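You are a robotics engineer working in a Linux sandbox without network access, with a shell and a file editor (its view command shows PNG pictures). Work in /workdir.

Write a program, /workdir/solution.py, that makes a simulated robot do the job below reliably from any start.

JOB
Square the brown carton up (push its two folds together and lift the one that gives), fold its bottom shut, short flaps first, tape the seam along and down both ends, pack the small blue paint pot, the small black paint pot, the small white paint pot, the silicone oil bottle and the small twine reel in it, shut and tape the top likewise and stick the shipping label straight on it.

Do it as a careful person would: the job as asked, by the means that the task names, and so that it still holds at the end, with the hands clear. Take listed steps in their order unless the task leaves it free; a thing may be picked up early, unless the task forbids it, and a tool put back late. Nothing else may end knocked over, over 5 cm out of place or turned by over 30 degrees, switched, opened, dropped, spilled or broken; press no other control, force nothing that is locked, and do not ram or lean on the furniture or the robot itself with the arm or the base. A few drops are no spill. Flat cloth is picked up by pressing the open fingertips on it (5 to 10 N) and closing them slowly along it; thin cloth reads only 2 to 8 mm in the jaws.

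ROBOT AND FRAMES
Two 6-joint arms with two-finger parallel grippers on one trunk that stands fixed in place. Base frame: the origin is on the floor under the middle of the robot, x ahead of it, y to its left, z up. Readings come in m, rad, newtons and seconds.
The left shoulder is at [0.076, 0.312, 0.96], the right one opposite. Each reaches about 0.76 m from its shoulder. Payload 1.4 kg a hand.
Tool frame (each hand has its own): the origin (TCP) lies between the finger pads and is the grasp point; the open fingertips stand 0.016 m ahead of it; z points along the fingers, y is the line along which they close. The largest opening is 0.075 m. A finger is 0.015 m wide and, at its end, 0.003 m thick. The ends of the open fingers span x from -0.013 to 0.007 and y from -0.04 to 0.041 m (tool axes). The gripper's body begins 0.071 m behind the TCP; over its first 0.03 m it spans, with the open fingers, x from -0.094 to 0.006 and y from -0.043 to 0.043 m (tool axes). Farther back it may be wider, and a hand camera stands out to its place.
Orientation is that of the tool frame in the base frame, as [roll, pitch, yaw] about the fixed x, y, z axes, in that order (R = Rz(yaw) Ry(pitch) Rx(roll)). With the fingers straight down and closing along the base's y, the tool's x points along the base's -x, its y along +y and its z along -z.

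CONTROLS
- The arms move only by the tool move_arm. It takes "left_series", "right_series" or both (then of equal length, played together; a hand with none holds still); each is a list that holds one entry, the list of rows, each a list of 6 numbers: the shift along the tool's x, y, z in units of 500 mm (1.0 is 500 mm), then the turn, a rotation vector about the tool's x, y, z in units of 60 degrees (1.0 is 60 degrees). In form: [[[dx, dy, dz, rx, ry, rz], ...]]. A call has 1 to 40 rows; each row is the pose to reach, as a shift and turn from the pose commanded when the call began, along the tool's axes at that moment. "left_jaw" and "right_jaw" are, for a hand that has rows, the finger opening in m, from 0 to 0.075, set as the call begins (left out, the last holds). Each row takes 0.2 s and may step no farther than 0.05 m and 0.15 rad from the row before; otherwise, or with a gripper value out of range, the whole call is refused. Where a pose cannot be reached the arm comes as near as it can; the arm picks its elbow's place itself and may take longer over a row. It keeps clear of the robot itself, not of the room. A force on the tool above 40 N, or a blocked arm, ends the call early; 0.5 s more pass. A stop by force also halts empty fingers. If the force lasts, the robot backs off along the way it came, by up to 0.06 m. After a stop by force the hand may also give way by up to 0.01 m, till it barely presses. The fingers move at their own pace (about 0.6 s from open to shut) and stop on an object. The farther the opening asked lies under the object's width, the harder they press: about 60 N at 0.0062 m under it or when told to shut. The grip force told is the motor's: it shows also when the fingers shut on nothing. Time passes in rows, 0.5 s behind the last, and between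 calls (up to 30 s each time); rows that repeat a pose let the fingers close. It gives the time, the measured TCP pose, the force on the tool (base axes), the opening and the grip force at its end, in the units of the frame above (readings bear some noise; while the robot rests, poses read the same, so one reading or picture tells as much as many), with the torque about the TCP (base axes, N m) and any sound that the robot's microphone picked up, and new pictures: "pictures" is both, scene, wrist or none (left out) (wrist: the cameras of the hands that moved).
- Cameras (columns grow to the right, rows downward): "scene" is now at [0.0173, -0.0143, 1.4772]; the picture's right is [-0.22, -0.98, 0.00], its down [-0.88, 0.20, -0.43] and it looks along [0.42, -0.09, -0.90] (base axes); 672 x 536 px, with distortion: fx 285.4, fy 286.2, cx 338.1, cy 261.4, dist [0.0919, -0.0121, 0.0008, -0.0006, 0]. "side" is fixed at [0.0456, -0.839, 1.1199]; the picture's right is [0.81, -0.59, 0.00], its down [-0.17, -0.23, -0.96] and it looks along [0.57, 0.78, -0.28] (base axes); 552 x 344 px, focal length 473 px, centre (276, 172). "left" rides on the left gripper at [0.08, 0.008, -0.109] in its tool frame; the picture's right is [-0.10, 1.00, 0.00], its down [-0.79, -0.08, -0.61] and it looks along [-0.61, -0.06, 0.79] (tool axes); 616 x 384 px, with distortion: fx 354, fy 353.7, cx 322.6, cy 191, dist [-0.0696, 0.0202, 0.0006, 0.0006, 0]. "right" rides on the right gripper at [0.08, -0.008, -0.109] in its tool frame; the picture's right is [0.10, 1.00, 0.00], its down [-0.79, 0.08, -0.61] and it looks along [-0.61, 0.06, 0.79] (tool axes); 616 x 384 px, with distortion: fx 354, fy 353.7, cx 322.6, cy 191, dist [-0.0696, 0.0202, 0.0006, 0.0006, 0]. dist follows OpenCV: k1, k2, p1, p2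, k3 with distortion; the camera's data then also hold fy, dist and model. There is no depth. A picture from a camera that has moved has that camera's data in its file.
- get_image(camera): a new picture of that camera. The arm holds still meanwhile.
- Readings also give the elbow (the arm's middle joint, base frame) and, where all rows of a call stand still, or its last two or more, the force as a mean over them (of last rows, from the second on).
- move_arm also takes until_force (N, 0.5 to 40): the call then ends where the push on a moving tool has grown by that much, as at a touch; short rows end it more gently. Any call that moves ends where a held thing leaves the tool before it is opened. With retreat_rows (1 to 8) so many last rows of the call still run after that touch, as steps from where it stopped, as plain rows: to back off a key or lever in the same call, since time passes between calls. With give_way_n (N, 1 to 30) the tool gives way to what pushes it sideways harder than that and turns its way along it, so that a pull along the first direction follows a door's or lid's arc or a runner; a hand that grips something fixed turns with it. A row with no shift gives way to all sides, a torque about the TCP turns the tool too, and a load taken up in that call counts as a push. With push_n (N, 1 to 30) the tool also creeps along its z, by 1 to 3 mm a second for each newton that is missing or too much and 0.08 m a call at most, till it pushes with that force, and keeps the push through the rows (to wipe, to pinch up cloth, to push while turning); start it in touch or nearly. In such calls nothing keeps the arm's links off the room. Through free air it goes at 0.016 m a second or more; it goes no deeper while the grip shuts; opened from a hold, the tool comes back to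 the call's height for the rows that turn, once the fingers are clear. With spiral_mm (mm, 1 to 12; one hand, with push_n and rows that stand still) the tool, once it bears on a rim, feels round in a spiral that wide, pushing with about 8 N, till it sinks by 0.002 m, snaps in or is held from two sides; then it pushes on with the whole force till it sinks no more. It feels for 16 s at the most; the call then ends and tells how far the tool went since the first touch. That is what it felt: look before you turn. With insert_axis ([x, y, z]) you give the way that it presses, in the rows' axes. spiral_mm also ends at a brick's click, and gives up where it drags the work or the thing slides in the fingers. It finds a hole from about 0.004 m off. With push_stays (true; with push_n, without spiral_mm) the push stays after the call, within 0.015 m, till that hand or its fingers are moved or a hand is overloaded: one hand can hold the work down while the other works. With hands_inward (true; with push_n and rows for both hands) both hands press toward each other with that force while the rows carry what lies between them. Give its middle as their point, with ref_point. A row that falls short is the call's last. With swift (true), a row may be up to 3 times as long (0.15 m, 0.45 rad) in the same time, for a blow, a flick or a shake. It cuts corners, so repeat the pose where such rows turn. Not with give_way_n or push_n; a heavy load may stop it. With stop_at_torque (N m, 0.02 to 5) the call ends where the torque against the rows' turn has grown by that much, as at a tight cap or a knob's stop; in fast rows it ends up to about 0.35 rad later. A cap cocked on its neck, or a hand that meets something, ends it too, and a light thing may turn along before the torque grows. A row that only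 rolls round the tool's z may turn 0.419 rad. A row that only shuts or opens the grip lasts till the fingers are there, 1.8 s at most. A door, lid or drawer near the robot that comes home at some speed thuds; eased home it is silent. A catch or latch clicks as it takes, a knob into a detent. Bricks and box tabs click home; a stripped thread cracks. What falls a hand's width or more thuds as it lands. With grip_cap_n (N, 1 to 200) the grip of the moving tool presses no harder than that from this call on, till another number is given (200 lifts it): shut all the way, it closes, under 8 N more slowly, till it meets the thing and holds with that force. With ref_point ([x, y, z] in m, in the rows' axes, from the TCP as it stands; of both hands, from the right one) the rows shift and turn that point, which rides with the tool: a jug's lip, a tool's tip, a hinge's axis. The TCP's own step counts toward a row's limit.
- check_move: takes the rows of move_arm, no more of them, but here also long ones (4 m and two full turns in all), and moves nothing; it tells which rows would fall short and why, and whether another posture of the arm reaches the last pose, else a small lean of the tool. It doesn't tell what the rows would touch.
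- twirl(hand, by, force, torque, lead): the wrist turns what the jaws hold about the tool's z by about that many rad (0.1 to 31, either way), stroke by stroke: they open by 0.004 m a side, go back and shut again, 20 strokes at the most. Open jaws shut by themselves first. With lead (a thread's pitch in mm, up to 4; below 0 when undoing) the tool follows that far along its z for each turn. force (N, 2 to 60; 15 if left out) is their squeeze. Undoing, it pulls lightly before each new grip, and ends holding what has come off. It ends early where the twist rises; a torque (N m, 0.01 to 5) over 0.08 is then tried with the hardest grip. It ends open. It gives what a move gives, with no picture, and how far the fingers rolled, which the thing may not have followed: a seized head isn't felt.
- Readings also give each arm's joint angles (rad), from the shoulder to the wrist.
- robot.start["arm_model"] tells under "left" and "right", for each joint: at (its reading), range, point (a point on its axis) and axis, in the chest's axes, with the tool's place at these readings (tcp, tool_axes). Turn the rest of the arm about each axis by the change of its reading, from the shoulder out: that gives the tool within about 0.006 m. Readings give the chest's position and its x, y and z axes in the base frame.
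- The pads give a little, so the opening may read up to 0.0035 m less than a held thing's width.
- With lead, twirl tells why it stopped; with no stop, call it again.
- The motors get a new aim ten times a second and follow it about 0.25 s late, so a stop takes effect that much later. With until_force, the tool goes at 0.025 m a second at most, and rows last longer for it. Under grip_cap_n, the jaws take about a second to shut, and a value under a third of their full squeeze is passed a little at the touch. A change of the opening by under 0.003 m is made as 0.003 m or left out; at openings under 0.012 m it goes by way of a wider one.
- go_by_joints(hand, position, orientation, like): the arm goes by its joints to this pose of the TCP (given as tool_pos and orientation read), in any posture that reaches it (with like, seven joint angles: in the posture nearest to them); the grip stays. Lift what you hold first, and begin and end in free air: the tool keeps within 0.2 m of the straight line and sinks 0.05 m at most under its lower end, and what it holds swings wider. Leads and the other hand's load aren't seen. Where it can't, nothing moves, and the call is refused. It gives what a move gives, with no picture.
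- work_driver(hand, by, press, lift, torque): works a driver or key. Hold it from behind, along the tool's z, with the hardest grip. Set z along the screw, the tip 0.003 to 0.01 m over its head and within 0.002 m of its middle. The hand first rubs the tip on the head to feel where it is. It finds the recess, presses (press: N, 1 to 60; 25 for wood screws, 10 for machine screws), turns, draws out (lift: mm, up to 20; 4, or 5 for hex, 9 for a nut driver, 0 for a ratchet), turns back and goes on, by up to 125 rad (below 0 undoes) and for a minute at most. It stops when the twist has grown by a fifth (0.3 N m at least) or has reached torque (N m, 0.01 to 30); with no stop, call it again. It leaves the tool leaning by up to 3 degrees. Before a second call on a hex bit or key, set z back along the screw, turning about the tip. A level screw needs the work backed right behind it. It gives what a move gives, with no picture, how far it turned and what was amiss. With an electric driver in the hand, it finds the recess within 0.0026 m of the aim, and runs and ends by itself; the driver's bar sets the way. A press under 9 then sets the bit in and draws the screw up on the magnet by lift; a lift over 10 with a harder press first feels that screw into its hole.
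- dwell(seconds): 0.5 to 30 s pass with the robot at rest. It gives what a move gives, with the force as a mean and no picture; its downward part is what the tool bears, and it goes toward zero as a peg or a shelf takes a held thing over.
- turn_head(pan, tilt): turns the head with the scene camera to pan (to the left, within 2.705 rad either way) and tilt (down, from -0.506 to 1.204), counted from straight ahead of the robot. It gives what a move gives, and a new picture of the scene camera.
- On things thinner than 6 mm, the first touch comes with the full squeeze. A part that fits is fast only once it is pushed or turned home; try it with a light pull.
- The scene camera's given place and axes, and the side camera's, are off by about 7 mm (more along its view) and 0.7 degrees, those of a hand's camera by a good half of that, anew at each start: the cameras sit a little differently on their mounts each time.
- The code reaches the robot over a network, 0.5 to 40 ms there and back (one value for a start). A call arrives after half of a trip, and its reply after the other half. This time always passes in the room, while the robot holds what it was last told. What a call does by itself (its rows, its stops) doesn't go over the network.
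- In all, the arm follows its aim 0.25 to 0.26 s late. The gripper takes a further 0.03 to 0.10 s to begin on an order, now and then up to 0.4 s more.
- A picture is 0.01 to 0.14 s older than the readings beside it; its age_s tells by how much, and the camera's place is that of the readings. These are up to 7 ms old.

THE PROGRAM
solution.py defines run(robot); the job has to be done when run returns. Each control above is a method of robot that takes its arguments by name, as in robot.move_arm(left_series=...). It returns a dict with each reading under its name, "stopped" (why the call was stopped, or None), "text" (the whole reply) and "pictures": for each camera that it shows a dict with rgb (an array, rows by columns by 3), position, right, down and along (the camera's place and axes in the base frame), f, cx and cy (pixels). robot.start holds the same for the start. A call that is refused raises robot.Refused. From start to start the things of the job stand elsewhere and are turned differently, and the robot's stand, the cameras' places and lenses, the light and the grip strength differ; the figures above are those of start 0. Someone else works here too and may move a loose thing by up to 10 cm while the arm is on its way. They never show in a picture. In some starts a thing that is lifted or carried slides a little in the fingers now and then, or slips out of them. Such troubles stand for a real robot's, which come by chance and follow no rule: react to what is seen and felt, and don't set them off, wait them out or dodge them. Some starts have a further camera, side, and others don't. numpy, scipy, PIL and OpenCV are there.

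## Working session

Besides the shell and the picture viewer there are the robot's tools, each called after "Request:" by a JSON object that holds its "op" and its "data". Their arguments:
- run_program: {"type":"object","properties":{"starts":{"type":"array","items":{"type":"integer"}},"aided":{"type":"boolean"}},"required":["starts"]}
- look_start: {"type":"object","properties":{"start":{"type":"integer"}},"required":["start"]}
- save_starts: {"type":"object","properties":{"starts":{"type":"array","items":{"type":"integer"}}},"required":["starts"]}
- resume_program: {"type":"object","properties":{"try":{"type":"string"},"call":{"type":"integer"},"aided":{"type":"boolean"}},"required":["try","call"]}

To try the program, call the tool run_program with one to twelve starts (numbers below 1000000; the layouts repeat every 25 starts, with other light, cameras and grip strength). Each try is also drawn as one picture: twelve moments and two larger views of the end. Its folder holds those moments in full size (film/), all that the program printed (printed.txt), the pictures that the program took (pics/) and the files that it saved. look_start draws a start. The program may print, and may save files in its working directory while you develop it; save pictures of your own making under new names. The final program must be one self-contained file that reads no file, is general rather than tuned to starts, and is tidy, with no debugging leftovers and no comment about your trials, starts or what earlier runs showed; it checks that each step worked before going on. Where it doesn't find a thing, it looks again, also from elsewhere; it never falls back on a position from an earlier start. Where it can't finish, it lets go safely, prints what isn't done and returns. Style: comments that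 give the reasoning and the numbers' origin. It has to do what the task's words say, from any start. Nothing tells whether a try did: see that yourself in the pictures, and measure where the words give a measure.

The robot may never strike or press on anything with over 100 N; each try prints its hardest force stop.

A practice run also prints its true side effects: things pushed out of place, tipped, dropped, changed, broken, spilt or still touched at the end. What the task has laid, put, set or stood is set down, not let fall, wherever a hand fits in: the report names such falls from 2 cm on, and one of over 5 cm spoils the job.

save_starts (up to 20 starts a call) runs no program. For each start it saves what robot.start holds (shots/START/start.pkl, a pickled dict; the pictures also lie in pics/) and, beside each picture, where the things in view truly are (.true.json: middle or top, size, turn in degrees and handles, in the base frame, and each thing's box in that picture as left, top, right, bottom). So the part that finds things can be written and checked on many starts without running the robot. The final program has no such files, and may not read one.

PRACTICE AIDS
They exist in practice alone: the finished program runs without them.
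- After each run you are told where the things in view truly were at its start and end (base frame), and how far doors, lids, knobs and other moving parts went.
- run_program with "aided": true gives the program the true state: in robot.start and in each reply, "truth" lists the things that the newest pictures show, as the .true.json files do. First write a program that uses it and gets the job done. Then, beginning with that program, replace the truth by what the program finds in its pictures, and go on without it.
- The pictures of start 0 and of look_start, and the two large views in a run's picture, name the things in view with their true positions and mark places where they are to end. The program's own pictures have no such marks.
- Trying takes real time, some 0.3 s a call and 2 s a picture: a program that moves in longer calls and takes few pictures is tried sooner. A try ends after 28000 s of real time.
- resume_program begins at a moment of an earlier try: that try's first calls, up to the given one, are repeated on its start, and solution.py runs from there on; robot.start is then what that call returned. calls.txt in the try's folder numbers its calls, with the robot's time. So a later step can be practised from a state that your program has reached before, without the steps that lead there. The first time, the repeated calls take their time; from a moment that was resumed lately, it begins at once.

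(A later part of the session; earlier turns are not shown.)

```bash
cd /workdir && cat src/p1_arm.py
```

```text
"""Square up a flat carton, shut and tape its bottom, pack it, shut and tape its top and label it.

The file has four parts: geometry, the arms, the cameras, and the job.
Lengths are in m and forces in N; joint angles are in rad, all other angles in degrees.
"""
import itertools
import re

import cv2
import numpy as np
from scipy.ndimage import map_coordinates
from scipy.optimize import least_squares
from scipy.sparse.csgraph import dijkstra
from scipy.spatial.distance import cdist
from scipy.spatial.transform import Rotation


class Trouble(Exception):
    """A step did not come off."""


# ---------------------------------------------------------------------------------------------
# Geometry
# ---------------------------------------------------------------------------------------------

ZERO = np.zeros(3)
UP = np.array([0.0, 0.0, 1.0])
CORNERS = np.array(list(itertools.product((-1.0, 1.0), repeat=3)))
TABLE = 0.74  # height of the bench


def unit(v):
    return np.asarray(v, float) / np.linalg.norm(v)


def turn(axis, degrees):
    c, s = np.cos(np.radians(degrees)), np.sin(np.radians(degrees))
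    i, j = (axis + 1) % 3, (axis + 2) % 3
    R = np.eye(3)
    R[i, i], R[i, j], R[j, i], R[j, j] = c, -s, s, c
    return R


def Rx(degrees):
    return turn(0, degrees)


def Ry(degrees):
    return turn(1, degrees)


def Rz(degrees):
    return turn(2, degrees)


def axes(z, x):
    """The rotation with this z axis whose x axis comes nearest to x."""
    z = unit(z)
    y = unit(np.cross(z, x))
    return np.c_[np.cross(y, z), y, z]


def frame(origin=ZERO, R=None):
    M = np.eye(4)
    M[:3, 3] = origin
    if R is not None:
        M[:3, :3] = R
    return M


def on_table(x, y, yaw=0.0):
    return frame([x, y, TABLE], Rz(yaw))


def inv(M):
    return frame(-M[:3, :3].T @ M[:3, 3], M[:3, :3].T)


def app(M, points):
    """Points given in the frame M, in the frame that M is given in."""
    return np.asarray(points, float) @ M[:3, :3].T + M[:3, 3]


def moved(M, shift):
    return frame(M[:3, 3] + shift, M[:3, :3])


def twist(x):
    """The frame of a shift and a rotation vector."""
    return frame(x[:3], Rotation.from_rotvec(x[3:]).as_matrix())


def turn_between(A, B):
    return Rotation.from_matrix(A[:3, :3].T @ B[:3, :3]).as_rotvec()


def apart(A, B):
    return np.linalg.norm(A[:3, 3] - B[:3, 3])


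def blend(A, B, u):
    R = A[:3, :3] @ Rotation.from_rotvec(turn_between(A, B) * u).as_matrix()
    return frame(A[:3, 3] * (1 - u) + B[:3, 3] * u, R)


def yaw_of(M):
    return np.degrees(np.arctan2(M[1, 0], M[0, 0]))


def wrapped(degrees, period=360):
    return (degrees + period / 2) % period - period / 2


class Box:
    """A cuboid round the origin of a frame."""

    def __init__(self, M, size):
        self.frame, self.half = M, np.asarray(size, float) / 2

    def corners(self):
        return app(self.frame, CORNERS * self.half)

    def distance(self, points):
        beyond = np.abs(app(inv(self.frame), points)) - self.half
        return np.linalg.norm(beyond.clip(0), axis=-1) + beyond.max(-1).clip(None, 0)


def block(foot, x, y, height):
    """A box that stands on the origin of a frame."""
    return Box(foot @ frame(UP * height / 2), [x, y, height])


def distance(points, boxes):
    return np.min([np.ones(points.shape[:-1])] + [box.distance(points) for box in boxes], axis=0)


# ---------------------------------------------------------------------------------------------
# The arms
# ---------------------------------------------------------------------------------------------

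# Links and ranges as robot.start["arm_model"] gives them, without the joint that stays locked.
SHOULDER = np.array([0.06, 0.3, 0.96])
SHOULDER_OUT, UPPER_ARM, FOREARM, FOREARM_BEND, WRIST = 0.02, 0.264, 0.25224, 0.2402, 0.074
TOOL = np.array([0.044, 0.0, 0.166])
# The elbow's range begins 0.2 rad past the stretched arm, where the arm would lose its reach.
LOW = np.array([-2.583, -1.536, FOREARM_BEND + 0.2, -1.536, 0.035, -2.059])
HIGH = np.array([3.019, 2.059, 3.054, 1.536, 3.107, 2.059])

# Each joint is a servo spring (N m/rad) with dry friction (N m). Its gear bends too (rad/N m),
# which the motor's reading does not show.
SERVO = np.array([80.0, 80.0, 80.0, 10.0, 10.0, 10.0])
FRICTION = np.array([0.27, 0.9, 0.65, 0.07, 0.055, 0.065])
GEAR = np.array([0.001, 0.001, 0.001, 0.015, 0.015, 0.015])
GIVE = 1 / SERVO + GEAR
HAND_WEIGHT, HAND_MIDDLE = 10.0, np.array([-0.038, 0.0, -0.115])

# Places on the hand, in tool axes: the middle of the fingertips, and their camera-side corner.
TIP = np.array([-0.003, 0.0, 0.016])
HEEL = np.array([0.006, 0.0, 0.016])
# A finger is a wedge: z along it, how far its back reaches along -x, and its thickness.
FINGER = np.array([(0.016, -0.012, 0.003), (0.008, -0.017, 0.005), (0.0, -0.022, 0.007),
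                   (-0.01, -0.03, 0.01), (-0.02, -0.038, 0.012), (-0.03, -0.048, 0.015),
                   (-0.04, -0.058, 0.018), (-0.05, -0.075, 0.023), (-0.058, -0.097, 0.028),
                   (-0.071, -0.097, 0.028)])
HAND_BODY = np.array(
    [(x, y, z) for x in (-0.088, -0.057, -0.025, 0.006) for y in (-0.043, 0, 0.043)
     for z in (-0.073, -0.087)]
    + [(-0.044 + 0.03 * np.cos(a), 0.03 * np.sin(a), z) for a in np.arange(8) * np.pi / 4
       for z in (-0.105, -0.125, -0.145)]
    + [(-0.095, y, -0.108) for y in (-0.015, 0.015)])
HAND_CAMERA = np.array(
    [(x, 0, -0.112) for x in (0.01, 0.035, 0.06)]
    + [(0.086 + x, y, -0.117 + z) for x, z in ((0.017, 0), (-0.017, 0), (0, 0.017), (0, -0.017))
       for y in (-0.02, 0.02)])
# Balls (x, y, z, radius) that hold the hand, and the radii of those along the links.
HAND_BALLS = np.array([(-0.005, 0, -0.01, 0.03), (-0.04, 0, -0.07, 0.06), (-0.044, 0, -0.12, 0.045),
                       (0.03, 0, -0.112, 0.025), (0.086, 0, -0.117, 0.03)])
LINK_RADII = np.array([0.036, 0.036, 0.045, 0.035, 0.05, 0.05, 0.05, 0.05, 0.055, 0.055])
TRUNK = [Box(frame([0, 0, 0.5]), [0.316, 0.75, 0.73]), Box(frame([0, 0, 0.945]), [0.18, 0.82, 0.15]),
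         Box(frame([0, 0, 1.25]), [0.14, 0.16, 0.6])]
BENCH = Box(frame([0.72, 0, TABLE - 0.1]), [1.0, 2.0, 0.2])
# About how far the hand moves for one rad of each joint.
LEVERS = np.array([0.45, 0.4, 0.35, 0.25, 0.2, 0.12])


def aim(heading, tilt, roll=0.0):
    """Fingers that lean by tilt from straight down toward a heading; roll 0: camera underneath."""
    return Rz(heading) @ Ry(-tilt) @ np.diag([-1.0, 1.0, -1.0]) @ Rz(roll)


def touching(point, R, part=TIP):
    """The tool pose that puts this part of the hand on the point."""
    return frame(point - R @ part, R)


def finger_points(opening, side):
    return np.array([(x, side * (opening / 2 + y), z) for z, back, thick in FINGER
                     for x in np.linspace(back, HEEL[0], 2 + int(-back / 0.025))
                     for y in (0, thick)])


def hand_points(opening):
    return np.r_[finger_points(opening, 1), finger_points(opening, -1), HAND_BODY, HAND_CAMERA]


class Load:
    """What a hand carries: balls that hold it, its weight and its middle, in tool axes."""

    def __init__(self, balls=(), weight=0.0, middle=ZERO):
        self.balls, self.weight, self.middle = np.reshape(balls, (-1, 4)), weight, middle


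class Posture:
    """An arm's links for rows of joint angles; side is 1 for the right arm and -1 for the left."""

    def __init__(self, side, angles):
        q = np.atleast_2d(angles)
        out = np.c_[np.cos(q[:, 0]), side * np.sin(q[:, 0]), np.zeros(len(q))]
        across = np.c_[-out[:, 1], out[:, 0], out[:, 2]]

        def link(drop):
            return np.sin(drop)[:, None] * out + np.cos(drop)[:, None] * UP

        base = np.tile(SHOULDER * [1, -side, 1], (len(q), 1))
        shoulder = base + SHOULDER_OUT * out
        elbow = shoulder + UPPER_ARM * link(q[:, 1])
        wrist = elbow + FOREARM * link(q[:, 1] + q[:, 2] - FOREARM_BEND)
        drop = q[:, 1:4].sum(1)
        ahead, under = link(drop), link(drop + np.pi / 2)
        palm = wrist + WRIST * ahead
        hand = Rotation.from_euler('XZ', side * np.c_[q[:, 4] - np.pi / 2, q[:, 5]]).as_matrix()
        self.tools = np.tile(np.eye(4), (len(q), 1, 1))
        self.tools[:, :3, :3] = R = np.stack([under, across, ahead], 2) @ hand
        self.tools[:, :3, 3] = palm + R @ TOOL
        self.pivots = np.stack([base, shoulder, elbow, wrist, palm, palm], 1)
        self.axes = np.stack([side * UP + 0 * out, across, across, across, side * under,
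                              side * R[:, :, 2]], 1)
        self.links = np.stack(
            [palm, palm - 0.05 * under, wrist, wrist - 0.04 * under + 0.03 * ahead]
            + [elbow + (wrist - elbow) * u for u in (0, 0.25, 0.5, 0.75)]
            + [shoulder + (elbow - shoulder) * u for u in (0.33, 0.66)], 1)

    def carry(self, points):
        """Points in tool axes, in the base frame."""
        return np.atleast_2d(points) @ self.tools[:, :3, :3].transpose(0, 2, 1) + self.tools[:, None, :3, 3]

    def levers(self, part):
        """How that part of the hand moves with each joint; times a force: the joints' torques."""
        return np.cross(self.axes, self.carry(part) - self.pivots)

    def sag(self):
        return GEAR * -HAND_WEIGHT * self.levers(HAND_MIDDLE)[..., 2]


def angles_for(side, tools):
    """Joint angles for tool poses; the elbow comes out stretched where they lie too far."""
    tools = np.reshape(tools, (-1, 4, 4))
    R = tools[:, :3, :3]
    palm = tools[:, :3, 3] - R @ TOOL - SHOULDER * [1, -side, 1]
    swing = np.arctan2(palm[:, 1], palm[:, 0])
    out = np.c_[np.cos(swing), np.sin(swing), 0 * swing]
    across = np.cross(UP, out)
    drop = np.arctan2((R[:, :, 2] * out).sum(1), R[:, 2, 2]) % (2 * np.pi)
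    ahead = np.sin(drop)[:, None] * out + np.cos(drop)[:, None] * UP
    wrist = palm - SHOULDER_OUT * out - WRIST * ahead
    bend = ((wrist ** 2).sum(1) - UPPER_ARM ** 2 - FOREARM ** 2) / (2 * UPPER_ARM * FOREARM)
    bend = np.arccos(bend.clip(-1, 1))
    upper = (np.arctan2((wrist * out).sum(1), wrist[:, 2])
             - np.arctan2(FOREARM * np.sin(bend), UPPER_ARM + FOREARM * np.cos(bend)))
    hand = np.stack([np.cross(across, ahead), across, ahead], 1) @ R
    return np.c_[side * swing, upper, bend + FOREARM_BEND, drop - upper - bend - FOREARM_BEND,
                 np.pi / 2 + side * np.arctan2(-hand[:, 1, 2], hand[:, 2, 2]),
                 side * np.arctan2(-hand[:, 0, 1], hand[:, 0, 0])]


def spare(angles):
    """How far the joints stay from the ends of their ranges."""
    return np.minimum(angles - LOW, HIGH - angles).min(-1)


def find_route(start, goal, room, margin):
    """Way points in joint space along which room(angles) keeps the margin, or None.

    Near an end that has less room the margin is asked to grow only slowly. Detours come from a
    random roadmap whose edges are checked when a shortest path first uses them.
    """
    ends = np.array([start, goal])
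    at_ends = np.minimum(room(ends), margin) - 0.002
    dice = np.random.default_rng(0)

    def free(Q):
        return room(Q) >= np.minimum(margin, (at_ends + 0.15 * cdist(Q * LEVERS, ends * LEVERS)).min(1))

    def open_between(a, b):
        return free(np.linspace(a, b, 2 + int(np.linalg.norm((a - b) * LEVERS) / 0.012))).all()

    if open_between(start, goal):
        return [goal]
    for spread in (0.08, 0.14, 0.2):
        Q = start + dice.uniform(-0.2, 1.2, (300, 1)).clip(0, 1) * (goal - start)
        Q += dice.normal(size=Q.shape) * dice.uniform(0.2, 1, (300, 1)) * spread / LEVERS.clip(0.3)
        Q = Q.clip(LOW + 0.08, HIGH - 0.08)
        Q = np.r_[ends, Q[free(Q)][:120]]
        lengths, checked = cdist(Q * LEVERS, Q * LEVERS) ** 1.3, set()
        for _ in range(400):
            cost, onward = dijkstra(lengths, indices=1, return_predecessors=True)
            if np.isinf(cost[0]):
                break
            way = [0]
            while way[-1] != 1:
                way.append(onward[way[-1]])
            for i, j in zip(way, way[1:]):
                if (i, j) not in checked and not open_between(Q[i], Q[j]):
                    lengths[i, j] = lengths[j, i] = 0
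                    break
                checked.add((i, j))
            else:
                return list(Q[way[1:]])
    return None


class Arm:
    """One arm. Poses given to it and read from it are true ones, angles are the motors'."""

    def __init__(self, rig, name):
        self.rig, self.name, self.side = rig, name, 1 if name == 'right' else -1
        self.zero = np.zeros(6)  # true minus read joint angles, from the calibration
        self.load = Load()
        self.read(rig.robot.start)
        self.sent = self.reading

    def read(self, reply):
        R = Rotation.from_euler('xyz', reply[self.name + '_orientation']).as_matrix()
        self.reading = frame(reply[self.name + '_tool_pos'], R)
        self.opening, self.squeeze = reply[self.name + '_opening'], reply[self.name + '_finger_force']

    @property
    def other(self):
        return self.rig.left if self.side > 0 else self.rig.right

    @property
    def ordered(self):
        return angles_for(self.side, self.sent)[0]

    @property
    def angles(self):
        """The motors' angles, less what the servos' pull bends the gears."""
        read = angles_for(self.side, self.reading)[0]
        return read - GEAR * SERVO * (self.ordered - read)

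    @property
    def pose(self):
        return self.posture(self.angles).tools[0]

    def posture(self, angles):
        return Posture(self.side, angles + self.zero + Posture(self.side, angles + self.zero).sag())

    def solve(self, poses):
        true = angles_for(self.side, poses)
        return true - self.zero - Posture(self.side, true).sag()

    def heading(self, point):
        """The direction from the shoulder to a point."""
        return np.degrees(np.arctan2(point[1] + self.side * SHOULDER[1], point[0] - SHOULDER[0]))

    def give(self, angles, push=ZERO, part=TIP):
        """How far the joints give under the load and when the part pushes with that force."""
        at = Posture(self.side, angles)
        return GIVE * (at.levers(part)[0] @ push + at.levers(self.load.middle)[0, :, 2] * self.load.weight)

    def target(self, pose, push=ZERO, part=TIP, lag=0.0):
        """The angles to order for a pose. Out of range the part keeps its place and the hand leans."""
        q = self.solve(pose)[0]
        ahead = lag + self.give(q.clip(LOW, HIGH), push, part)
        low, high = LOW + 0.03 - ahead.clip(None, 0), HIGH - 0.03 - ahead.clip(0)
        if ((q < low) | (q > high)).any():
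            def miss(angles):
                tool = self.posture(angles).tools[0]
                return np.r_[app(tool, part) - app(pose, part), 0.02 * turn_between(pose, tool)]

            best = least_squares(miss, q.clip(low + 0.01, high - 0.01), bounds=(low, high), gtol=1e-9)
            if np.linalg.norm(best.fun) > 0.015:
                raise Trouble(f'the {self.name} hand cannot reach {pose[:3, 3].round(2)}')
            q = best.x
        return q + ahead

    def lag(self, cap, push=ZERO, part=TIP):
        """How far the joints trail the order, scaled down to what a force of cap newtons would do."""
        q = self.angles
        lag = self.ordered - q - self.give(q, push, part)
        force = np.linalg.lstsq(Posture(self.side, q).levers(TIP)[0] * GIVE[:, None], lag, rcond=None)[0]
        return lag * min(1.0, cap / (np.linalg.norm(force) + 1e-6))

    def balls(self, loaded=True):
        """Balls that hold the arm as it stands, and its load."""
        at = self.posture(self.angles)
        hand = np.r_[HAND_BALLS, self.load.balls] if loaded else HAND_BALLS
        return np.c_[np.r_[at.carry(hand[:, :3])[0], at.links[0]], np.r_[hand[:, 3], LINK_RADII]]

    def room(self, angles, boxes, opening=0.0, balls=None, behind=0.02):
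        """For each row of angles the least distance from the boxes, the balls and the trunk.

        Only the parts of the fingers count whose z lies under behind.
        """
        at, hand = Posture(self.side, angles + self.zero), hand_points(opening)
        hand = np.r_[np.c_[hand, np.zeros(len(hand))][hand[:, 2] < behind], self.load.balls]
        points = np.concatenate([at.carry(hand[:, :3]), at.links], 1)
        gaps = distance(points, boxes)
        if balls is not None:
            between = cdist(points.reshape(-1, 3), balls[:, :3]) - balls[:, 3]
            gaps = np.minimum(gaps, between.min(1).reshape(gaps.shape))
        # The last five balls lie on the upper arm and the elbow, which belong next to the trunk.
        gaps[:, :-5] = np.minimum(gaps[:, :-5], distance(points[:, :-5], TRUNK))
        return (gaps - np.r_[hand[:, 3], LINK_RADII]).min(1)

    def choose(self, options, poses_of, boxes=(), opening=0.0, behind=0.02, cost=lambda option: 0.0):
        """The option whose poses the arm takes best, and its merit less the option's cost.

        The merit is 0 with 0.12 rad to spare in the joints and 15 mm of room, and falls below that.
        """
        options = list(options)
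        q = self.solve([poses_of(option) for option in options])
        joints = spare(q).reshape(len(options), -1).min(1)
        room = self.room(q.clip(LOW, HIGH), boxes, opening, behind=behind).reshape(len(options), -1).min(1)
        merits = 1.5 * (joints - 0.12).clip(None, 0) + 12 * (room - 0.015).clip(None, 0)
        merits -= [cost(option) for option in options]
        self.chosen = joints[merits.argmax()], room[merits.argmax()]  #dev
        return options[merits.argmax()], merits.max()

    def go(self, *poses, push=ZERO, part=TIP, **options):
        """Move along straight lines through the poses."""
        last, way = self.pose, []
        for pose in poses:
            pieces = 1 + int(apart(last, pose) / 0.04)
            way += [self.target(blend(last, pose, (i + 1) / pieces), push, part) for i in range(pieces)]
            last = pose
        self.rig.play({self: way}, **options)

    def lead(self, poses, cap=8.0, push=ZERO, part=TIP, jaw=None, step=0.02):
        """Bring the hand to each pose in turn, ordering it ahead by what it trails (up to cap N)."""
        for pose in poses:
            self.rig.play({self: [self.target(pose, push, part, self.lag(cap, push, part))]}, step, jaw)

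    def travel(self, pose, boxes, jaw=None, margin=0.02):
        """Move to a pose through free air, round the boxes and the other arm."""
        if not self.load.weight and self.squeeze > 5 and self.opening > 0.001:
            self.grip(0.06)  # they have caught something by mistake
        for _ in range(4):
            if self.room(self.angles[None], boxes, self.opening)[0] < 0:
                self.go(moved(self.pose, UP * 0.03))
        opening, balls = max(self.opening, jaw or 0.0), self.other.balls()
        goal = self.target(pose)
        way = find_route(self.angles.clip(LOW, HIGH), goal - self.give(goal),
                         lambda Q: self.room(Q, [BENCH, *boxes], opening, balls), margin)
        if way is None:
            raise Trouble(f'the {self.name} arm finds no way to {pose[:3, 3].round(2)}')
        self.rig.play({self: [q + self.give(q) for q in way]}, 0.045, jaw)

    def grip(self, jaw, force=None):
        """Set the fingers and wait for them; a force caps this and all later grips."""
        cap = {} if force is None else {'grip_cap_n': force}
        self.rig.play({self: [self.ordered] * 4}, jaw=jaw, **cap)
        return self.opening


class Rig:
    """The robot: its two arms, and the calls that move them."""

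    def __init__(self, robot):
        self.robot = robot
        self.left, self.right = Arm(self, 'left'), Arm(self, 'right')
        self.arms = self.left, self.right
        self.heard = ''

    def call(self, control, **arguments):
        try:
            reply = getattr(self.robot, control)(**arguments)
        except self.robot.Refused as why:
            raise Trouble(f'{control} was refused: {why}') from why
        if 'left_tool_pos' in reply:
            for arm in self.arms:
                arm.read(reply)
        self.heard += str(reply.get('heard') or '')
        return reply

    def play(self, ways, step=0.03, jaw=None, **options):
        """Move arms through equally many way points (angles), in rows of at most step metres."""
        rows = {arm: [arm.ordered] for arm in ways}
        for points in zip(*ways.values()):
            goals = {arm: q.clip(LOW + 0.005, HIGH - 0.005) for arm, q in zip(ways, points)}
            count = 1
            for arm, goal in goals.items():
                tools = Posture(arm.side, np.linspace(rows[arm][-1], goal, 11)).tools
                for A, B in zip(tools, tools[1:]):
                    # A row may turn 0.15 rad; short rows turn less in proportion.
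                    turned = np.linalg.norm(turn_between(A, B)) / min(0.135, 6 * step)
                    count = max(count, int(np.ceil(10 * max(apart(A, B) / step, turned))))
            for arm, goal in goals.items():
                rows[arm] += list(np.linspace(rows[arm][-1], goal, count + 1)[1:])
        idle = {arm: [arm.ordered] for arm in self.arms if arm not in ways}
        for first in range(1, len(rows[arm]), 40):
            stopped = self.send({arm: Q[first:first + 40] for arm, Q in rows.items()}, jaw, options)
            if not stopped:
                continue
            # Fingers that only brush past a flap count as having held it and lost it.
            row = re.search(r'row (\d+).*left the tool', stopped)
            if not row or any(arm.load.weight for arm in ways):
                raise Trouble(f'a move was {stopped}')
            if idle:
                self.play(idle)
            self.play({arm: Q[first + int(row[1]) - 1:] or Q[-1:] for arm, Q in rows.items()}, step, jaw, **options)
            return

    def send(self, rows, jaw, options):
        """One call of move_arm. Returns why it was stopped, or None."""
        arguments, tools = dict(options), {arm: Posture(arm.side, Q).tools for arm, Q in rows.items()}
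        for arm in rows:
            arguments[arm.name + '_series'] = [[
                np.r_[app(inv(arm.sent), M[:3, 3]) / 0.5, turn_between(arm.sent, M) / (np.pi / 3)].tolist()
                for M in tools[arm]]]
            if jaw is not None:
                arguments[arm.name + '_jaw'] = float(jaw)
        reply = self.call('move_arm', **arguments)
        for arm in self.arms:
            # After a row that fell short, or a stop of either arm, rows count from where the hand is.
            if reply['stopped'] or any(key.startswith(arm.name + ' hand') for key in reply):
                arm.sent = arm.reading
            elif arm in rows:
                arm.sent = tools[arm][-1]
        if reply['stopped']: print('    STOP' if 'left the tool' not in reply['stopped'] else '    lost', D.n, [a.name for a in rows], reply['stopped'][:90] if 'left the tool' not in reply['stopped'] else '')  #dev
        return reply['stopped']

    def lead(self, pairs, cap=6.0, step=0.02):
        """Arm.lead for both hands at once, through pairs of poses (left, right)."""
        for pair in pairs:
            self.play({arm: [arm.target(pose, lag=arm.lag(cap))] for arm, pose in zip(self.arms, pair)}, step)
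```

```bash
cd /workdir && cat g.sh s.sh; cat src/dev.py; W=230 ./g.sh 103 56 110 | head -60
```

```text
#!/bin/bash
# g.sh run from to : log between call numbers
awk -v a=$2 -v b=$3 '{n=($1=="=="||$1=="ck"||$1=="FAILED")?$2:$1; if(n~/^[0-9]+$/) c=n+0; if(c>=a&&c<=b) print}' runs/$1*/out.txt | grep -v "^ *ck \|${X:-zzzz}" | sed 's/np.float64//g; s/\([0-9]\)\.\([] ]\)/\1\2/g; s/  */ /g; s/\[ /[/g; s/ \]/]/g; s/see carton/C/' | cut -c1-${W:-200}
#!/bin/bash
# summary of the last n runs
for R in $(ls -d runs/* | tail -${1:-4}); do echo "# $R $(grep '^==' $R/out.txt | tail -1 | cut -c1-70)"; grep "Could not\|FAILED\|While\|GAVE\|Error\|STOP\|heard.*\(thud\|clat\|crack\)\|^   label\|SHORT\|File" $R/out.txt | cut -c1-${W:-170} | head -${N:-14}; done
import sys,os,glob,pickle,traceback,time as _time
np.set_printoptions(precision=3,suppress=True,linewidth=220)
class D: n=0; truth={}; new={}; job=None; t=0; k=0; reply={}; pic=0
_call=Rig.call
def call(self,control,**a):
    D.n+=1; r=_call(self,control,**a); D.t=r.get('time',D.t); D.reply=r
    if control in('get_image','turn_head'): D.new={t['name']:t for t in r.get('truth') or []}; D.truth.update(D.new)
    for k in r:
        if k.startswith(('left hand','right hand')): print('    SHORT',D.n,k,str(r[k])[:200])
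    if r.get('heard') and not set(str(r['heard']).replace(',',' ').split())<= {'rip'} and VERBOSE: print('    heard',D.n,r['heard'])
    return r
Rig.call=call
def overlay(p,parts,out=200,zoom=1.5):
    uv=p.project(np.concatenate([a for a,_ in parts])).clip(-200,900); u,v=(uv.min(0)+uv.max(0))/2; k=out/max(np.ptp(uv,axis=0).max()*zoom,50)
    A=np.array([[k,0,out/2-k*u],[0,k,out/2-k*v]]); rgb=p.rgb[:,:,::-1].copy(); rgb[p.hidden]=rgb[p.hidden]//2+np.uint8([60,0,0]); im=cv2.warpAffine(rgb,A,(out,out),flags=cv2.INTER_CUBIC)
    for P,c in parts: cv2.polylines(im,[cv2.convexHull(((p.project(P)*k+A[:,2]).clip(-4000,4000)*16).astype(np.int32))],1,(0,255,0) if c else (255,0,255),1,16,4)
    return im
def keep(p,parts,tag):
    D.k+=1; im=overlay(p,parts,260); cv2.putText(im,f'{D.n} {tag}',(2,12),0,0.4,(0,255,255)); cv2.imwrite(f'o{D.n:04d}_{D.k:03d}.jpg',im)
def flaps():
    return ' '.join(f"{n.split()[2][0]}{n.split()[3][0]}={v['now']:.0f}" for n,v in sorted(D.new.items(),key=lambda x:x[0].split()[::-1]) if 'now' in v and abs(v['now'])>1 and n.split()[2:]not in(['back','wall'],['right','wall']))
def check(what,seen,p,model):
    M=seen.pose; e=''; t=D.new
    try:
        if 'carton' in what:
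            c=D.job.carton
            if c is None: v=t['brown carton']; e=((M[:2,3]-v['centre'][:2])*1000).round(),round(wrapped(yaw_of(M)-v['yaw']-90,180))
            else:
                P={n.split()[2]:np.array(v['pivot']) for n,v in t.items() if n.endswith('flap')}; a,b=('left','right') if 'left' in P and 'right' in P else ('front','back'); e=((M[:3,3]-(P[a]+P[b])/2)[:2]*1000).round()
        elif 'gun' in what: v=t['red tape gun']; e=((M[:3,3]-v['handles'][0])*1000).round(),round(wrapped(yaw_of(M)-v['yaw'],180))
        elif 'label' in what: v=t['shipping label']; e=((M[:3,3]-v['centre'])*1000).round(),round(wrapped(yaw_of(M)-v['yaw']-90,180))
        else: v=[x for n,x in t.items() if what in n][0]; e=((M[:2,3]-v['centre'][:2])*1000).round(),v['tilt']
    except (KeyError,IndexError): pass
    print(f'   {D.n} {"see" if seen.clear else "SURE" if seen.sure else "UNSURE"} {what}',M[:2,3],round(yaw_of(M)),*([seen.shape.round()] if len(seen.shape) else []),f'{seen.share:.2f} {seen.score:.2f} {seen.doubt[:2].max()*1000:.1f}','e',*(e if isinstance(e,tuple) else [e]),flaps() if 'carton' in what else '')
    keep(p,model(M,*seen.shape),what)
    if not seen.clear or KEEP: p.layers={}; pickle.dump((p.__dict__,what,M,seen.shape,t),open(f'see{D.n:04d}_{D.k:03d}.pkl','wb'))
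def check_held(x,share,pics,G,G0):
    v=D.truth.get('red tape gun'); print(f'   {D.n} held',(x[:3]*1000).round(),np.degrees(x[3:]).round(1),round(share,2),'roller moved',((app(G,ROLLER)-app(G0,ROLLER))*1000).round(),v and ('e',((G[:3,3]-v['handles'][0])*1000).round(),((app(G,[0.093,0.019,0])-v['centre'])*1000).round()))
    for p in pics: keep(p,gun(G),'held')
def trace(tag,C,look=True):
    if not VERBOSE: return
    j=D.job; s=''
    for a in j.rig.arms:
        if apart(a.pose,PARKED[a.name])>0.1: s+=f' {a.name[0]} {(app(inv(C)@a.pose,TIP)*1000).round()} o{a.opening*1000:.0f} F{np.round(D.reply.get(a.name+"_ft_force",ZERO))}'
    if look and VERBOSE>1:
        try: j.rig.call('get_image',camera='side')
        except Trouble: j.rig.call('get_image',camera='scene')
        s+=' '+flaps(); v=D.new.get('brown carton')
        if v and not('pack' in D.name or 'label' in D.name): s+=f" c{np.round(v['centre'],3)} t{v.get('tilt')}" 
    for n,v in D.new.items():
        if VERBOSE>1 and look and ('label' in n and 'label' in D.name or D.name[9:] in n and 'pack' in D.name): s+=f" {n[-3:]} {(app(inv(C),v['centre'])*1000).round()} t{v.get('tilt')} y{round(wrapped(v.get('yaw',0)-yaw_of(C),180))}"
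    print(f'    {D.n} {tag}{s}')
def pack_(o):
    if isinstance(o,Item): return ('Item',ITEMS.index(o))
    if isinstance(o,(Rig,Eye,Arm)): return ('skip',)
    if isinstance(o,dict): return ('dict',[(pack_(k),pack_(v)) for k,v in o.items()])
    if isinstance(o,list): return ('list',[pack_(v) for v in o])
    if type(o).__name__ in('Standing','Load'): return ('obj',type(o).__name__,pack_(o.__dict__))
    return ('v',o)
def unpack_(o):
    if o[0]=='Item': return ITEMS[o[1]]
    if o[0]=='dict': return {unpack_(k):unpack_(v) for k,v in o[1] if v[0]!='skip'}
    if o[0]=='list': return [unpack_(v) for v in o[1]]
    if o[0]=='obj': x=object.__new__(globals()[o[1]]); x.__dict__.update(unpack_(o[2])); return x
    return o[1]
def parts_(j): return [j,j.left,j.right,j.eye]
def save_ck(j):
    pickle.dump(dict(t=D.t,n=D.n,i=D.i,name=D.name,tool=list(j.right.reading[:3,3])+list(j.left.reading[:3,3]),state=[pack_(o.__dict__) for o in parts_(j)]),open(f'ck{D.n:04d}.pkl','wb'))
_place=Job.place_carton
def place_carton(self,*a):
    if getattr(D,'name',0): save_ck(self); print('   ck',D.n)
    return _place(self,*a)
Job.place_carton=place_carton
def run(robot):
    sys.stdout=open('out.txt','w',buffering=1); t=robot.start['time']; first=0; t0=_time.time()
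    if t>0:
        for f in sorted(glob.glob('/workdir/runs/*/ck*.pkl'))[::-1]:
            c=pickle.load(open(f,'rb'))
            if abs(c['t']-t)<0.3 and np.allclose(c['tool'],robot.start['right_tool_pos']+robot.start['left_tool_pos'],atol=0.0005): break
        else: print('NO CHECKPOINT'); return
        robot.start=dict(robot.start,pictures=pickle.load(open('/workdir/shots/0/start.pkl','rb'))['pictures'])
    j=D.job=Job(robot)
    if t>0:
        for o,s in zip(parts_(j),c['state']): o.__dict__.update(unpack_(s))
        names=[n for n,_ in j.steps()]; first=names.index(c['name']) if c['name'] in names else c['i']; D.n=c['n']; D.t=t; print('resumed',f)
    for i,(name,step) in enumerate(j.steps()):
        if i<first: continue
        print(f'== {D.n} t{D.t:.0f} ({_time.time()-t0:.0f}s) {name}')
        D.i,D.name=i,name
        if i: save_ck(j)
        if name==STOP: break
        try:
            if not j.attempt(name,step): print('GAVE UP'); break
        except Exception: print(traceback.format_exc()); break
    else: print(f'== {D.n} t{D.t:.0f} ({_time.time()-t0:.0f}s) DONE')
_send=Rig.send
def send(self,rows,jaw,options):
    r=_send(self,rows,jaw,options)
    for a,Q in rows.items():
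        T=Posture(a.side,Q[-1]).tools[0]; d=apart(T,a.reading); e=Q[-1]-angles_for(a.side,a.reading)[0]
        if d>0.1 or r and 'blocked' in r: print(f'    DEV {D.n} {a.name} {d*1000:.0f}mm {np.degrees(np.linalg.norm(turn_between(T,a.reading))):.0f}deg',e.round(2),len(Q),'STOP' if r else '')
    return r
Rig.send=send
def trace_gun(tag):
    if VERBOSE<2: return
    j=D.job; j.rig.call('get_image',camera='scene'); v=D.new.get('red tape gun')
    if not v: j.rig.call('get_image',camera='right'); v=D.new.get('red tape gun')
    if v:
        G=inv(j.right.pose@inv(j.grip)); a,b=app(G,v['handles'][0]),app(G,v['centre']); print('   gun',D.n,tag,(a*1000).round(),(b*1000).round(),'droop',round(np.degrees(np.arctan2(a[2]-b[2],0.093)),1),'o',round(j.right.opening*1000,1),'N',j.right.squeeze,'t',round(D.t))
== 56 t122 (0s) square the carton up
 57 C [0.45 -0.209] 26 [2] 1.00 0.94 0.6 e [-13 -16] -1 
 58 C [0.45 -0.21] 26 [2] 1.00 0.94 0.6 e [-13 -17] -1 
 60 C [0.45 -0.209] 26 [2] 0.98 0.69 0.6 e [-13 -16] -1 lw=2
 67 C [0.501 -0.224] 4 [2] 0.99 0.94 0.7 e [-13 -17] -2 
 68 C [0.501 -0.224] 4 [2] 0.99 0.94 0.7 e [-13 -17] -2 
 71 C [0.501 -0.225] 4 [2] 0.99 0.85 0.8 e [-13 -18] -2 lw=2
 76 F4 a0 l [-6 107 -0] o0 F[-2 5 2] r [1 -274 5] o8 F[1 -11 2] lw=2 c[0.513 -0.208 0.742] t0
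 78 F12 a0 l [-6 112 -3] o0 F[-3 14 3] r [1 -275 2] o7 F[-0 -12 0] lw=2 c[0.513 -0.208 0.742] t0
 80 F12 a12 l [-6 112 -3] o0 F[-1 14 3] r [6 -270 38] o8 F[1 -15 2] lw=15 c[0.514 -0.207 0.742] t0
 82 F6 a20 l [-5 110 -1] o0 F[-2 7 4] r [3 -262 56] o8 F[2 -9 1] lw=21 c[0.514 -0.206 0.742] t0
 84 F3 a40 l [-4 109 1] o0 F[-1 4 3] r [7 -232 103] o8 F[2 -7 0] lw=42 c[0.515 -0.206 0.742] t0
 86 F1 a65 l [-5 108 0] o0 F[-1 3 3] r [11 -176 144] o8 F[2 -4 2] lw=68 c[0.516 -0.207 0.742] t0
 88 F1 a90 l [-5 108 1] o0 F[-3 6 7] r [26 -134 156] o8 F[2 -6 4] lb=14 lw=84 c[0.523 -0.206 0.742] t0
 90 F1 a105 l [-5 108 1] o0 F[-3 3 4] r [34 -92 150] o8 F[2 -3 3] bb=-3 lb=14 lw=109 c[0.543 -0.225 0.743] t1
 98 top l [-5 108 1] o0 F[-2 3 4] r [-22 15 129] o0 F[1 0 1] bb=-1 lb=4 lw=50 c[0.532 -0.222 0.742] t0
 102 over r [-26 77 81] o0 F[-0 -1 1] bb=-1 lb=4 lw=50 c[0.532 -0.222 0.742] t0
 105 UNSURE carton [0.507 -0.226] 2 [77] 0.25 0.64 2.7 e [-25 -4] -12 
 105 UNSURE carton [0.503 -0.244] 14 [79] 0.35 0.67 2.6 e [-29 -22] 0 
 106 UNSURE carton [0.506 -0.244] 13 [81] 0.37 0.66 2.6 e [-26 -22] -1 
 108 UNSURE carton [0.532 -0.283] 14 [81] 0.46 0.68 3.8 e [0 -61] 0 
 110 UNSURE carton [0.518 -0.239] 13 [77] 0.46 0.67 1.1 e [-14 -17] -1 
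Could not square the carton up: the carton is not to be seen.
FAILED 110 ['square_up:1663', 'locate_lying:1228', 'track:1209', 'find:1198']
GAVE UP
```

```bash
cd /workdir && cat src/p3_things.py
```

```text
from p2_picture import *  #dev

# ---------------------------------------------------------------------------------------------
# The things of the job, by their measured sizes
# ---------------------------------------------------------------------------------------------

RING = np.c_[np.cos(np.arange(16) * np.pi / 8), np.sin(np.arange(16) * np.pi / 8), np.zeros(16)]


def drum(radius, low, high, middle=ZERO):
    return np.r_[RING * radius + UP * low, RING * radius + UP * high] + middle


def cuboid(xs, ys, zs):
    return np.array(list(itertools.product(xs, ys, zs)))


def rigid(parts):
    """The model of a rigid thing: its parts at a given pose."""
    return lambda M: [(app(M, points), colour) for points, colour in parts]


# The carton, between the mid-planes of its walls. Its frame has y along the seam and z toward the
# end that is up; its sides are named as the robot sees them while it stands.
HALF_WIDTH, HALF_LENGTH, WALL, FLAP, CARD = 0.0775, 0.105, 0.101, 0.078, 0.0035
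NEAR, LEFT, FAR, RIGHT = range(4)
OPEN, SHUT = np.zeros(4), np.full(4, 90.0)


def carton_wall(side, square):
    """A frame in the middle of a wall, x outward; square is the angle between the walls."""
    across = Rz(square - 90) @ [HALF_WIDTH, 0, 0]
    middle = (-across, [0, HALF_LENGTH, 0], across, [0, -HALF_LENGTH, 0])[side]
    return frame(middle, Rz(180 - 90 * side + side % 2 * (square - 90)))


def carton_plates(middle, square, upper=OPEN, lower=OPEN):
    """For each side its wall, its upper flap and its lower flap."""
    plates = []
    for side in range(4):
        wall, width = middle @ carton_wall(side, square), 2 * (HALF_LENGTH, HALF_WIDTH)[side % 2]
        plates.append(Box(wall, [CARD, width, WALL]))
        for end, angle in ((1, upper[side]), (-1, lower[side])):
            # The short flaps are hinged one card's thickness deeper, so that they lie underneath.
            crease = frame(UP * end * (WALL / 2 - CARD * (side % 2)), Ry(-end * angle))
            plates.append(Box(wall @ crease @ frame(UP * end * FLAP / 2), [CARD, width - 0.005, FLAP]))
    return plates


def lying_plates(M, square, far_flaps=OPEN):
    """The carton on its long wall, whose middle is at M; y points along that wall to the left fold."""
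    across = Rz(square - 90) @ [HALF_WIDTH, 0, 0]
    return carton_plates(M @ frame(UP * CARD / 2, Ry(-90)) @ frame(across), square, OPEN, far_flaps)


def card(plates):
    return [(plate.corners(), 'card') for plate in plates]


def flat_carton(M):
    return card(lying_plates(M, 2))


# The tape gun lies on its side. Its frame is in the middle of the handle, x toward the head.
GUN_HEIGHT, GUN_WEIGHT, GUN_MIDDLE = 0.029, 3.7, np.array([0.115, 0.012, 0])
ROLL, ROLLER, ROLLER_RADIUS = np.array([0.13, 0.027, 0]), np.array([0.234, -0.032, 0]), 0.012
GUN_BALLS = np.array([(-0.04, 0, 0, 0.025), (0, 0, 0, 0.025), (0.04, 0, 0, 0.025), (*ROLL, 0.058),
                      (0.17, 0, 0, 0.035), (0.225, -0.025, 0, 0.032)])
gun = rigid([(cuboid((-0.06, 0.07), (-0.011, 0.011), (-0.0135, 0.0135)), 'red'),
             (np.r_[drum(0.012, -0.026, 0.026, ROLLER), drum(0.012, -0.026, 0.026, [0.18, 0, 0])], None),
             (drum(0.053, -0.0245, 0.0245, ROLL), 'tape'), (drum(0.0355, 0.023, 0.024, ROLL), 'red')])

# The label lies on its feeder. Their frame is in the label's middle, x away from its free end.
LABEL_HEIGHT, LABEL = 0.075, cuboid((-0.057, 0.057), (-0.038, 0.038), (0, 0.0001))
FEEDER = cuboid((-0.028, 0.084), (-0.06, 0.06), (-LABEL_HEIGHT, -0.001))
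label = rigid([(LABEL, 'white')])
feeder = rigid([(FEEDER, 'black'), (LABEL, 'white')])


class Item:
    """A thing to be packed, with its frame under its foot.

    It is taken by its top, with the TCP at the height grip; held is its width there.
    """

    def __init__(self, name, height, width, grip, held, parts):
        self.name, self.height, self.width, self.model = name, height, width, rigid(parts)
        self.grip, self.held = grip, held


def paint_pot(colour):
    # The paper label on the lower half may face any way.
    return Item(f'{colour} paint pot', 0.06, 0.044, 0.06, 0.037, [
        (drum(0.022, 0, 0.032), None), (drum(0.0215, 0.032, 0.038), colour), (drum(0.0187, 0.047, 0.0595), colour)])


MAT = 0.006
ITEMS = [paint_pot('blue'), paint_pot('black'), paint_pot('white'),
         Item('oil bottle', 0.074, 0.032, 0.077, 0.018,
              [(drum(0.016, 0, 0.04), None), (np.r_[drum(0.0155, 0.04, 0.05), drum(0.008, 0.05, 0.06)], 'yellow'),
               (drum(0.0092, 0.062, 0.074), 'white')]),
         Item('twine reel', 0.052, 0.044, 0.048, 0.043,
              [(drum(0.0195, 0.003, 0.05), 'red'), (drum(0.022, 0.05, 0.052), 'buff')])]


# ---------------------------------------------------------------------------------------------
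# Looking
# ---------------------------------------------------------------------------------------------

class Sighting:
    """Where a thing was seen, its further measures, and how far to trust that."""

    def __init__(self, pictures, pose, shape, doubt, share, score):
        self.pictures, self.pose, self.shape = pictures, pose, shape
        self.doubt, self.share, self.score, self.merit = doubt, share, score, score + 0.5 * share

    @property
    def sure(self):
        """Most of the outline is there, the colours fill it, and its place is known to 4 mm."""
        return bool(self.share > 0.55 and self.score > 0.35 and self.doubt[:2].max() < 0.004)

    @property
    def clear(self):
        """No second look is needed. A model with free measures can be bent to fit a wrong place."""
        return self.sure and (self.share > 0.75 or not len(self.shape))


def measure(pictures, model, guess, shape=(), slack=()):
    """Fits model(pose, *shape) near a guess: the pose shifts and turns on the bench."""
    def placed(x):
        return frame(guess[:3, 3] + [x[0], x[1], 0], Rz(x[2]) @ guess[:3, :3])

    def parts(x):
        return model(placed(x), *(shape + x[3:]))

    x, doubt, share = fit(pictures, parts, [0.01, 0.01, 8, *slack], (0.016, 0.01, 0.006, 0.004))
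    score = max(picture.best_shift(parts(x), ZERO[None])[1] for picture in pictures)
    return Sighting(pictures, placed(x), shape + x[3:], doubt, share, score)


def search(picture, model, middle, reach, turns=(0,), shape=(), slack=()):
    """The best sighting within reach (along x, y) of a pose, at about one of these turns from it."""
    # A thing looks much the same within 8 cm, so one drawing serves a tile of twice that.
    tiles = [np.linspace(-r, r, 2 * int(np.ceil(r / 0.08)) + 1) for r in reach]
    shifts = np.array(list(itertools.product(*[np.arange(0, 2 * (t[1] - t[0]), 0.003) - (t[1] - t[0])
                                               for t in tiles], [0])))
    found = []
    for x, y, by in itertools.product(tiles[0][1::2], tiles[1][1::2], turns):
        seed = frame(middle[:3, 3] + [x, y, 0], Rz(by) @ middle[:3, :3])
        shift, score = picture.best_shift(model(seed, *shape), shifts)
        found.append((score, moved(seed, shift)))
    found.sort(key=lambda pair: -pair[0])
    return max((measure([picture], model, pose, shape, slack) for _, pose in found[:3]), key=lambda seen: seen.merit)


def bench_edge(picture):
    """The x at which the bench begins; its edge runs along y."""
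    xs, ys = np.arange(0.14, 0.5, 0.003), np.arange(-0.72, 0.3, 0.01)
    pixels = picture.project(cuboid(xs, ys, [TABLE]))
    seen = (picture.at(picture.hidden, pixels) == 0).reshape(len(xs), -1)
    wood = picture.at(picture.layer('bench'), pixels).reshape(len(xs), -1)
    rise = (wood[4:] - wood[:-4]) * seen[4:] * seen[:-4]
    return xs[2 + np.convolve(rise.sum(1), np.ones(3), 'same').argmax()]


def ground(picture, x, y):
    """A level frame on the mat or the bench at x, y, and the share of a disc there that shows it."""
    pixels = picture.project(np.r_[RING[::2] * 0.015, RING * 0.03] + [x, y, TABLE + MAT / 2])
    seen = picture.at(picture.hidden, pixels) == 0
    mat, bench = ((picture.at(picture.layer(colour), pixels) * seen).mean() for colour in ('mat', 'bench'))
    return frame([x, y, TABLE + MAT * (mat > bench)]), max(mat, bench)


# Pan and tilt from which the head sees the whole bench, and two others to look again from.
HEAD, OTHER_HEADS = (-0.35, 1.0), ((0.15, 0.95), (-0.8, 1.0))
BALL = np.r_[RING, RING[:, [2, 0, 1]], RING[:, [1, 2, 0]]]


class Eye:
    """The cameras. Its pictures come with corrected poses and with the arms marked as hidden."""

    def __init__(self, rig):
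        self.rig, self.head, self.bench = rig, None, {}
        self.errors = {name: np.zeros(6) for name in ('scene', 'left', 'right')}
        self.mounts = {arm.name: inv(arm.reading) @ Picture(rig.robot.start['pictures'][arm.name]).told
                       for arm in rig.arms}

    def hand_cameras(self, arm, angles):
        return arm.posture(angles).tools @ self.mounts[arm.name] @ twist(self.errors[arm.name])

    def take(self, camera):
        picture = Picture(self.rig.call('get_image', camera=camera)['pictures'][camera])
        picture.pose = picture.told @ twist(self.errors[camera])
        for arm in self.rig.arms:
            if arm.name == camera:
                picture.pose = self.hand_cameras(arm, arm.angles)[0]
                # The hand is dark, so the dark pixels near its drawing are taken for it too.
                hand = [finger_points(arm.opening, 1), finger_points(arm.opening, -1),
                        HAND_BODY[HAND_BODY[:, 2] > -0.09]]
                drawn = picture.draw([app(arm.pose, part) for part in hand])
                dark = (cv2.dilate(drawn, np.ones((31, 31))) > 0) & (picture.tones[..., 2] < 4.45)
                picture.hidden |= cv2.dilate(drawn | dark, np.ones((7, 7))) > 0
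        for arm in self.rig.arms:
            if arm.name != camera:
                balls = arm.balls(loaded=False)
                balls = balls[app(inv(picture.pose), balls[:, :3])[:, 2] > balls[:, 3] + 0.02]
                picture.hide([ball[:3] + (ball[3] + 0.005) * BALL for ball in balls])
        picture.bench = self.bench[camera] if camera in self.bench else bench_tones([picture])
        return picture

    def scene(self, head=HEAD):
        if head != self.head:
            self.rig.call('turn_head', pan=head[0], tilt=head[1])
            self.head = head
        return self.take('scene')

    def viewpoints(self, arm, points, boxes, count=7):
        """Postures, as unlike as can be, from which the hand's camera sees most of the points."""
        # The ranges keep the hand over the bench and the joints off their stops.
        Q = np.random.default_rng(0).uniform([-1.3, -0.4, 0.6, -1.4, 0.3, -1.9],
                                             [1.5, 1.2, 2.6, 1.4, 2.8, 1.9], (200000, 6))
        cameras = self.hand_cameras(arm, Q)
        seen = (points - cameras[:, None, :3, 3]) @ cameras[:, :3, :3]
        u, v = np.moveaxis(seen[..., :2] / seen[..., 2:].clip(0.01), 2, 0)
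        # The shut fingers fill a wedge at the bottom of the picture.
        share = ((abs(u) < 0.8) & (v > -0.48) & (v < np.minimum(0.35, abs(u) - 0.1))).mean(1)
        # From 33 degrees up, the camera looks over the things that stand beside the points.
        away = np.linalg.norm(seen.mean(1), axis=1)
        good = (share > 0.8) & (away < 0.58) & (cameras[:, 2, 3] - TABLE > 0.55 * away)
        Q = Q[good][arm.room(Q[good], boxes) > 0.04]
        self.candidates = len(Q)  #dev
        if len(Q) < count:
            raise Trouble(f'the {arm.name} camera cannot be brought over the carton')
        chosen = [Q[np.linalg.norm(Q - Q.mean(0), axis=1).argmax()]]
        while len(chosen) < count:
            chosen.append(Q[cdist(Q, chosen).min(1).argmax()])
        return sorted(chosen, key=lambda q: q[0])

    def calibrate(self, flat, scenes, views):
        """Finds the joints' and cameras' errors from pictures of the flat carton, whose size is known.

        views holds (arm, angles, picture). Returns where the carton lies.
        """
        names = list(self.errors)
        for name in names:
            own = scenes if name == 'scene' else [picture for arm, _, picture in views if arm.name == name]
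            self.bench[name] = bench_tones(own, app(flat, np.r_[RING * 0.03, RING * 0.06] + [0, -HALF_WIDTH, 0]))
            for picture in own:
                picture.bench, picture.layers = self.bench[name], {}

        def cameras(x):
            self.errors = dict(zip(names, x[3:21].reshape(3, 6)))
            self.rig.left.zero, self.rig.right.zero = x[21:].reshape(2, 6)
            return ([picture.told @ twist(self.errors['scene']) for picture in scenes]
                    + [self.hand_cameras(arm, angles)[0] for arm, angles, _ in views])

        def placed(x):
            return flat @ frame([x[0], x[1], 0], Rz(x[2]))

        # The cameras' errors are as the robot's description gives them; its 2 to 6 degrees at the
        # hand are shared among the joints, most at the wrist.
        spread = np.r_[0.02, 0.02, 2, 0.007, 0.007, 0.012, [0.012] * 3, 2 * ([0.003] * 3 + [0.006] * 3),
                       2 * [0.02, 0.02, 0.02, 0.035, 0.045, 0.05]]
        x, _, share = fit(scenes + [picture for _, _, picture in views], lambda x: flat_carton(placed(x)),
                          spread, (0.06, 0.04, 0.025, 0.015, 0.008, 0.004), cameras)
        print('  calibration', round(share, 2), (x[3:6] * 1000).round(), np.degrees(x[21:]).round(1))  #dev
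        if share < 0.6:
            self.bench = {}
            cameras(0 * x)
            raise Trouble('the pictures of the flat carton do not agree')
        return placed(x)
```

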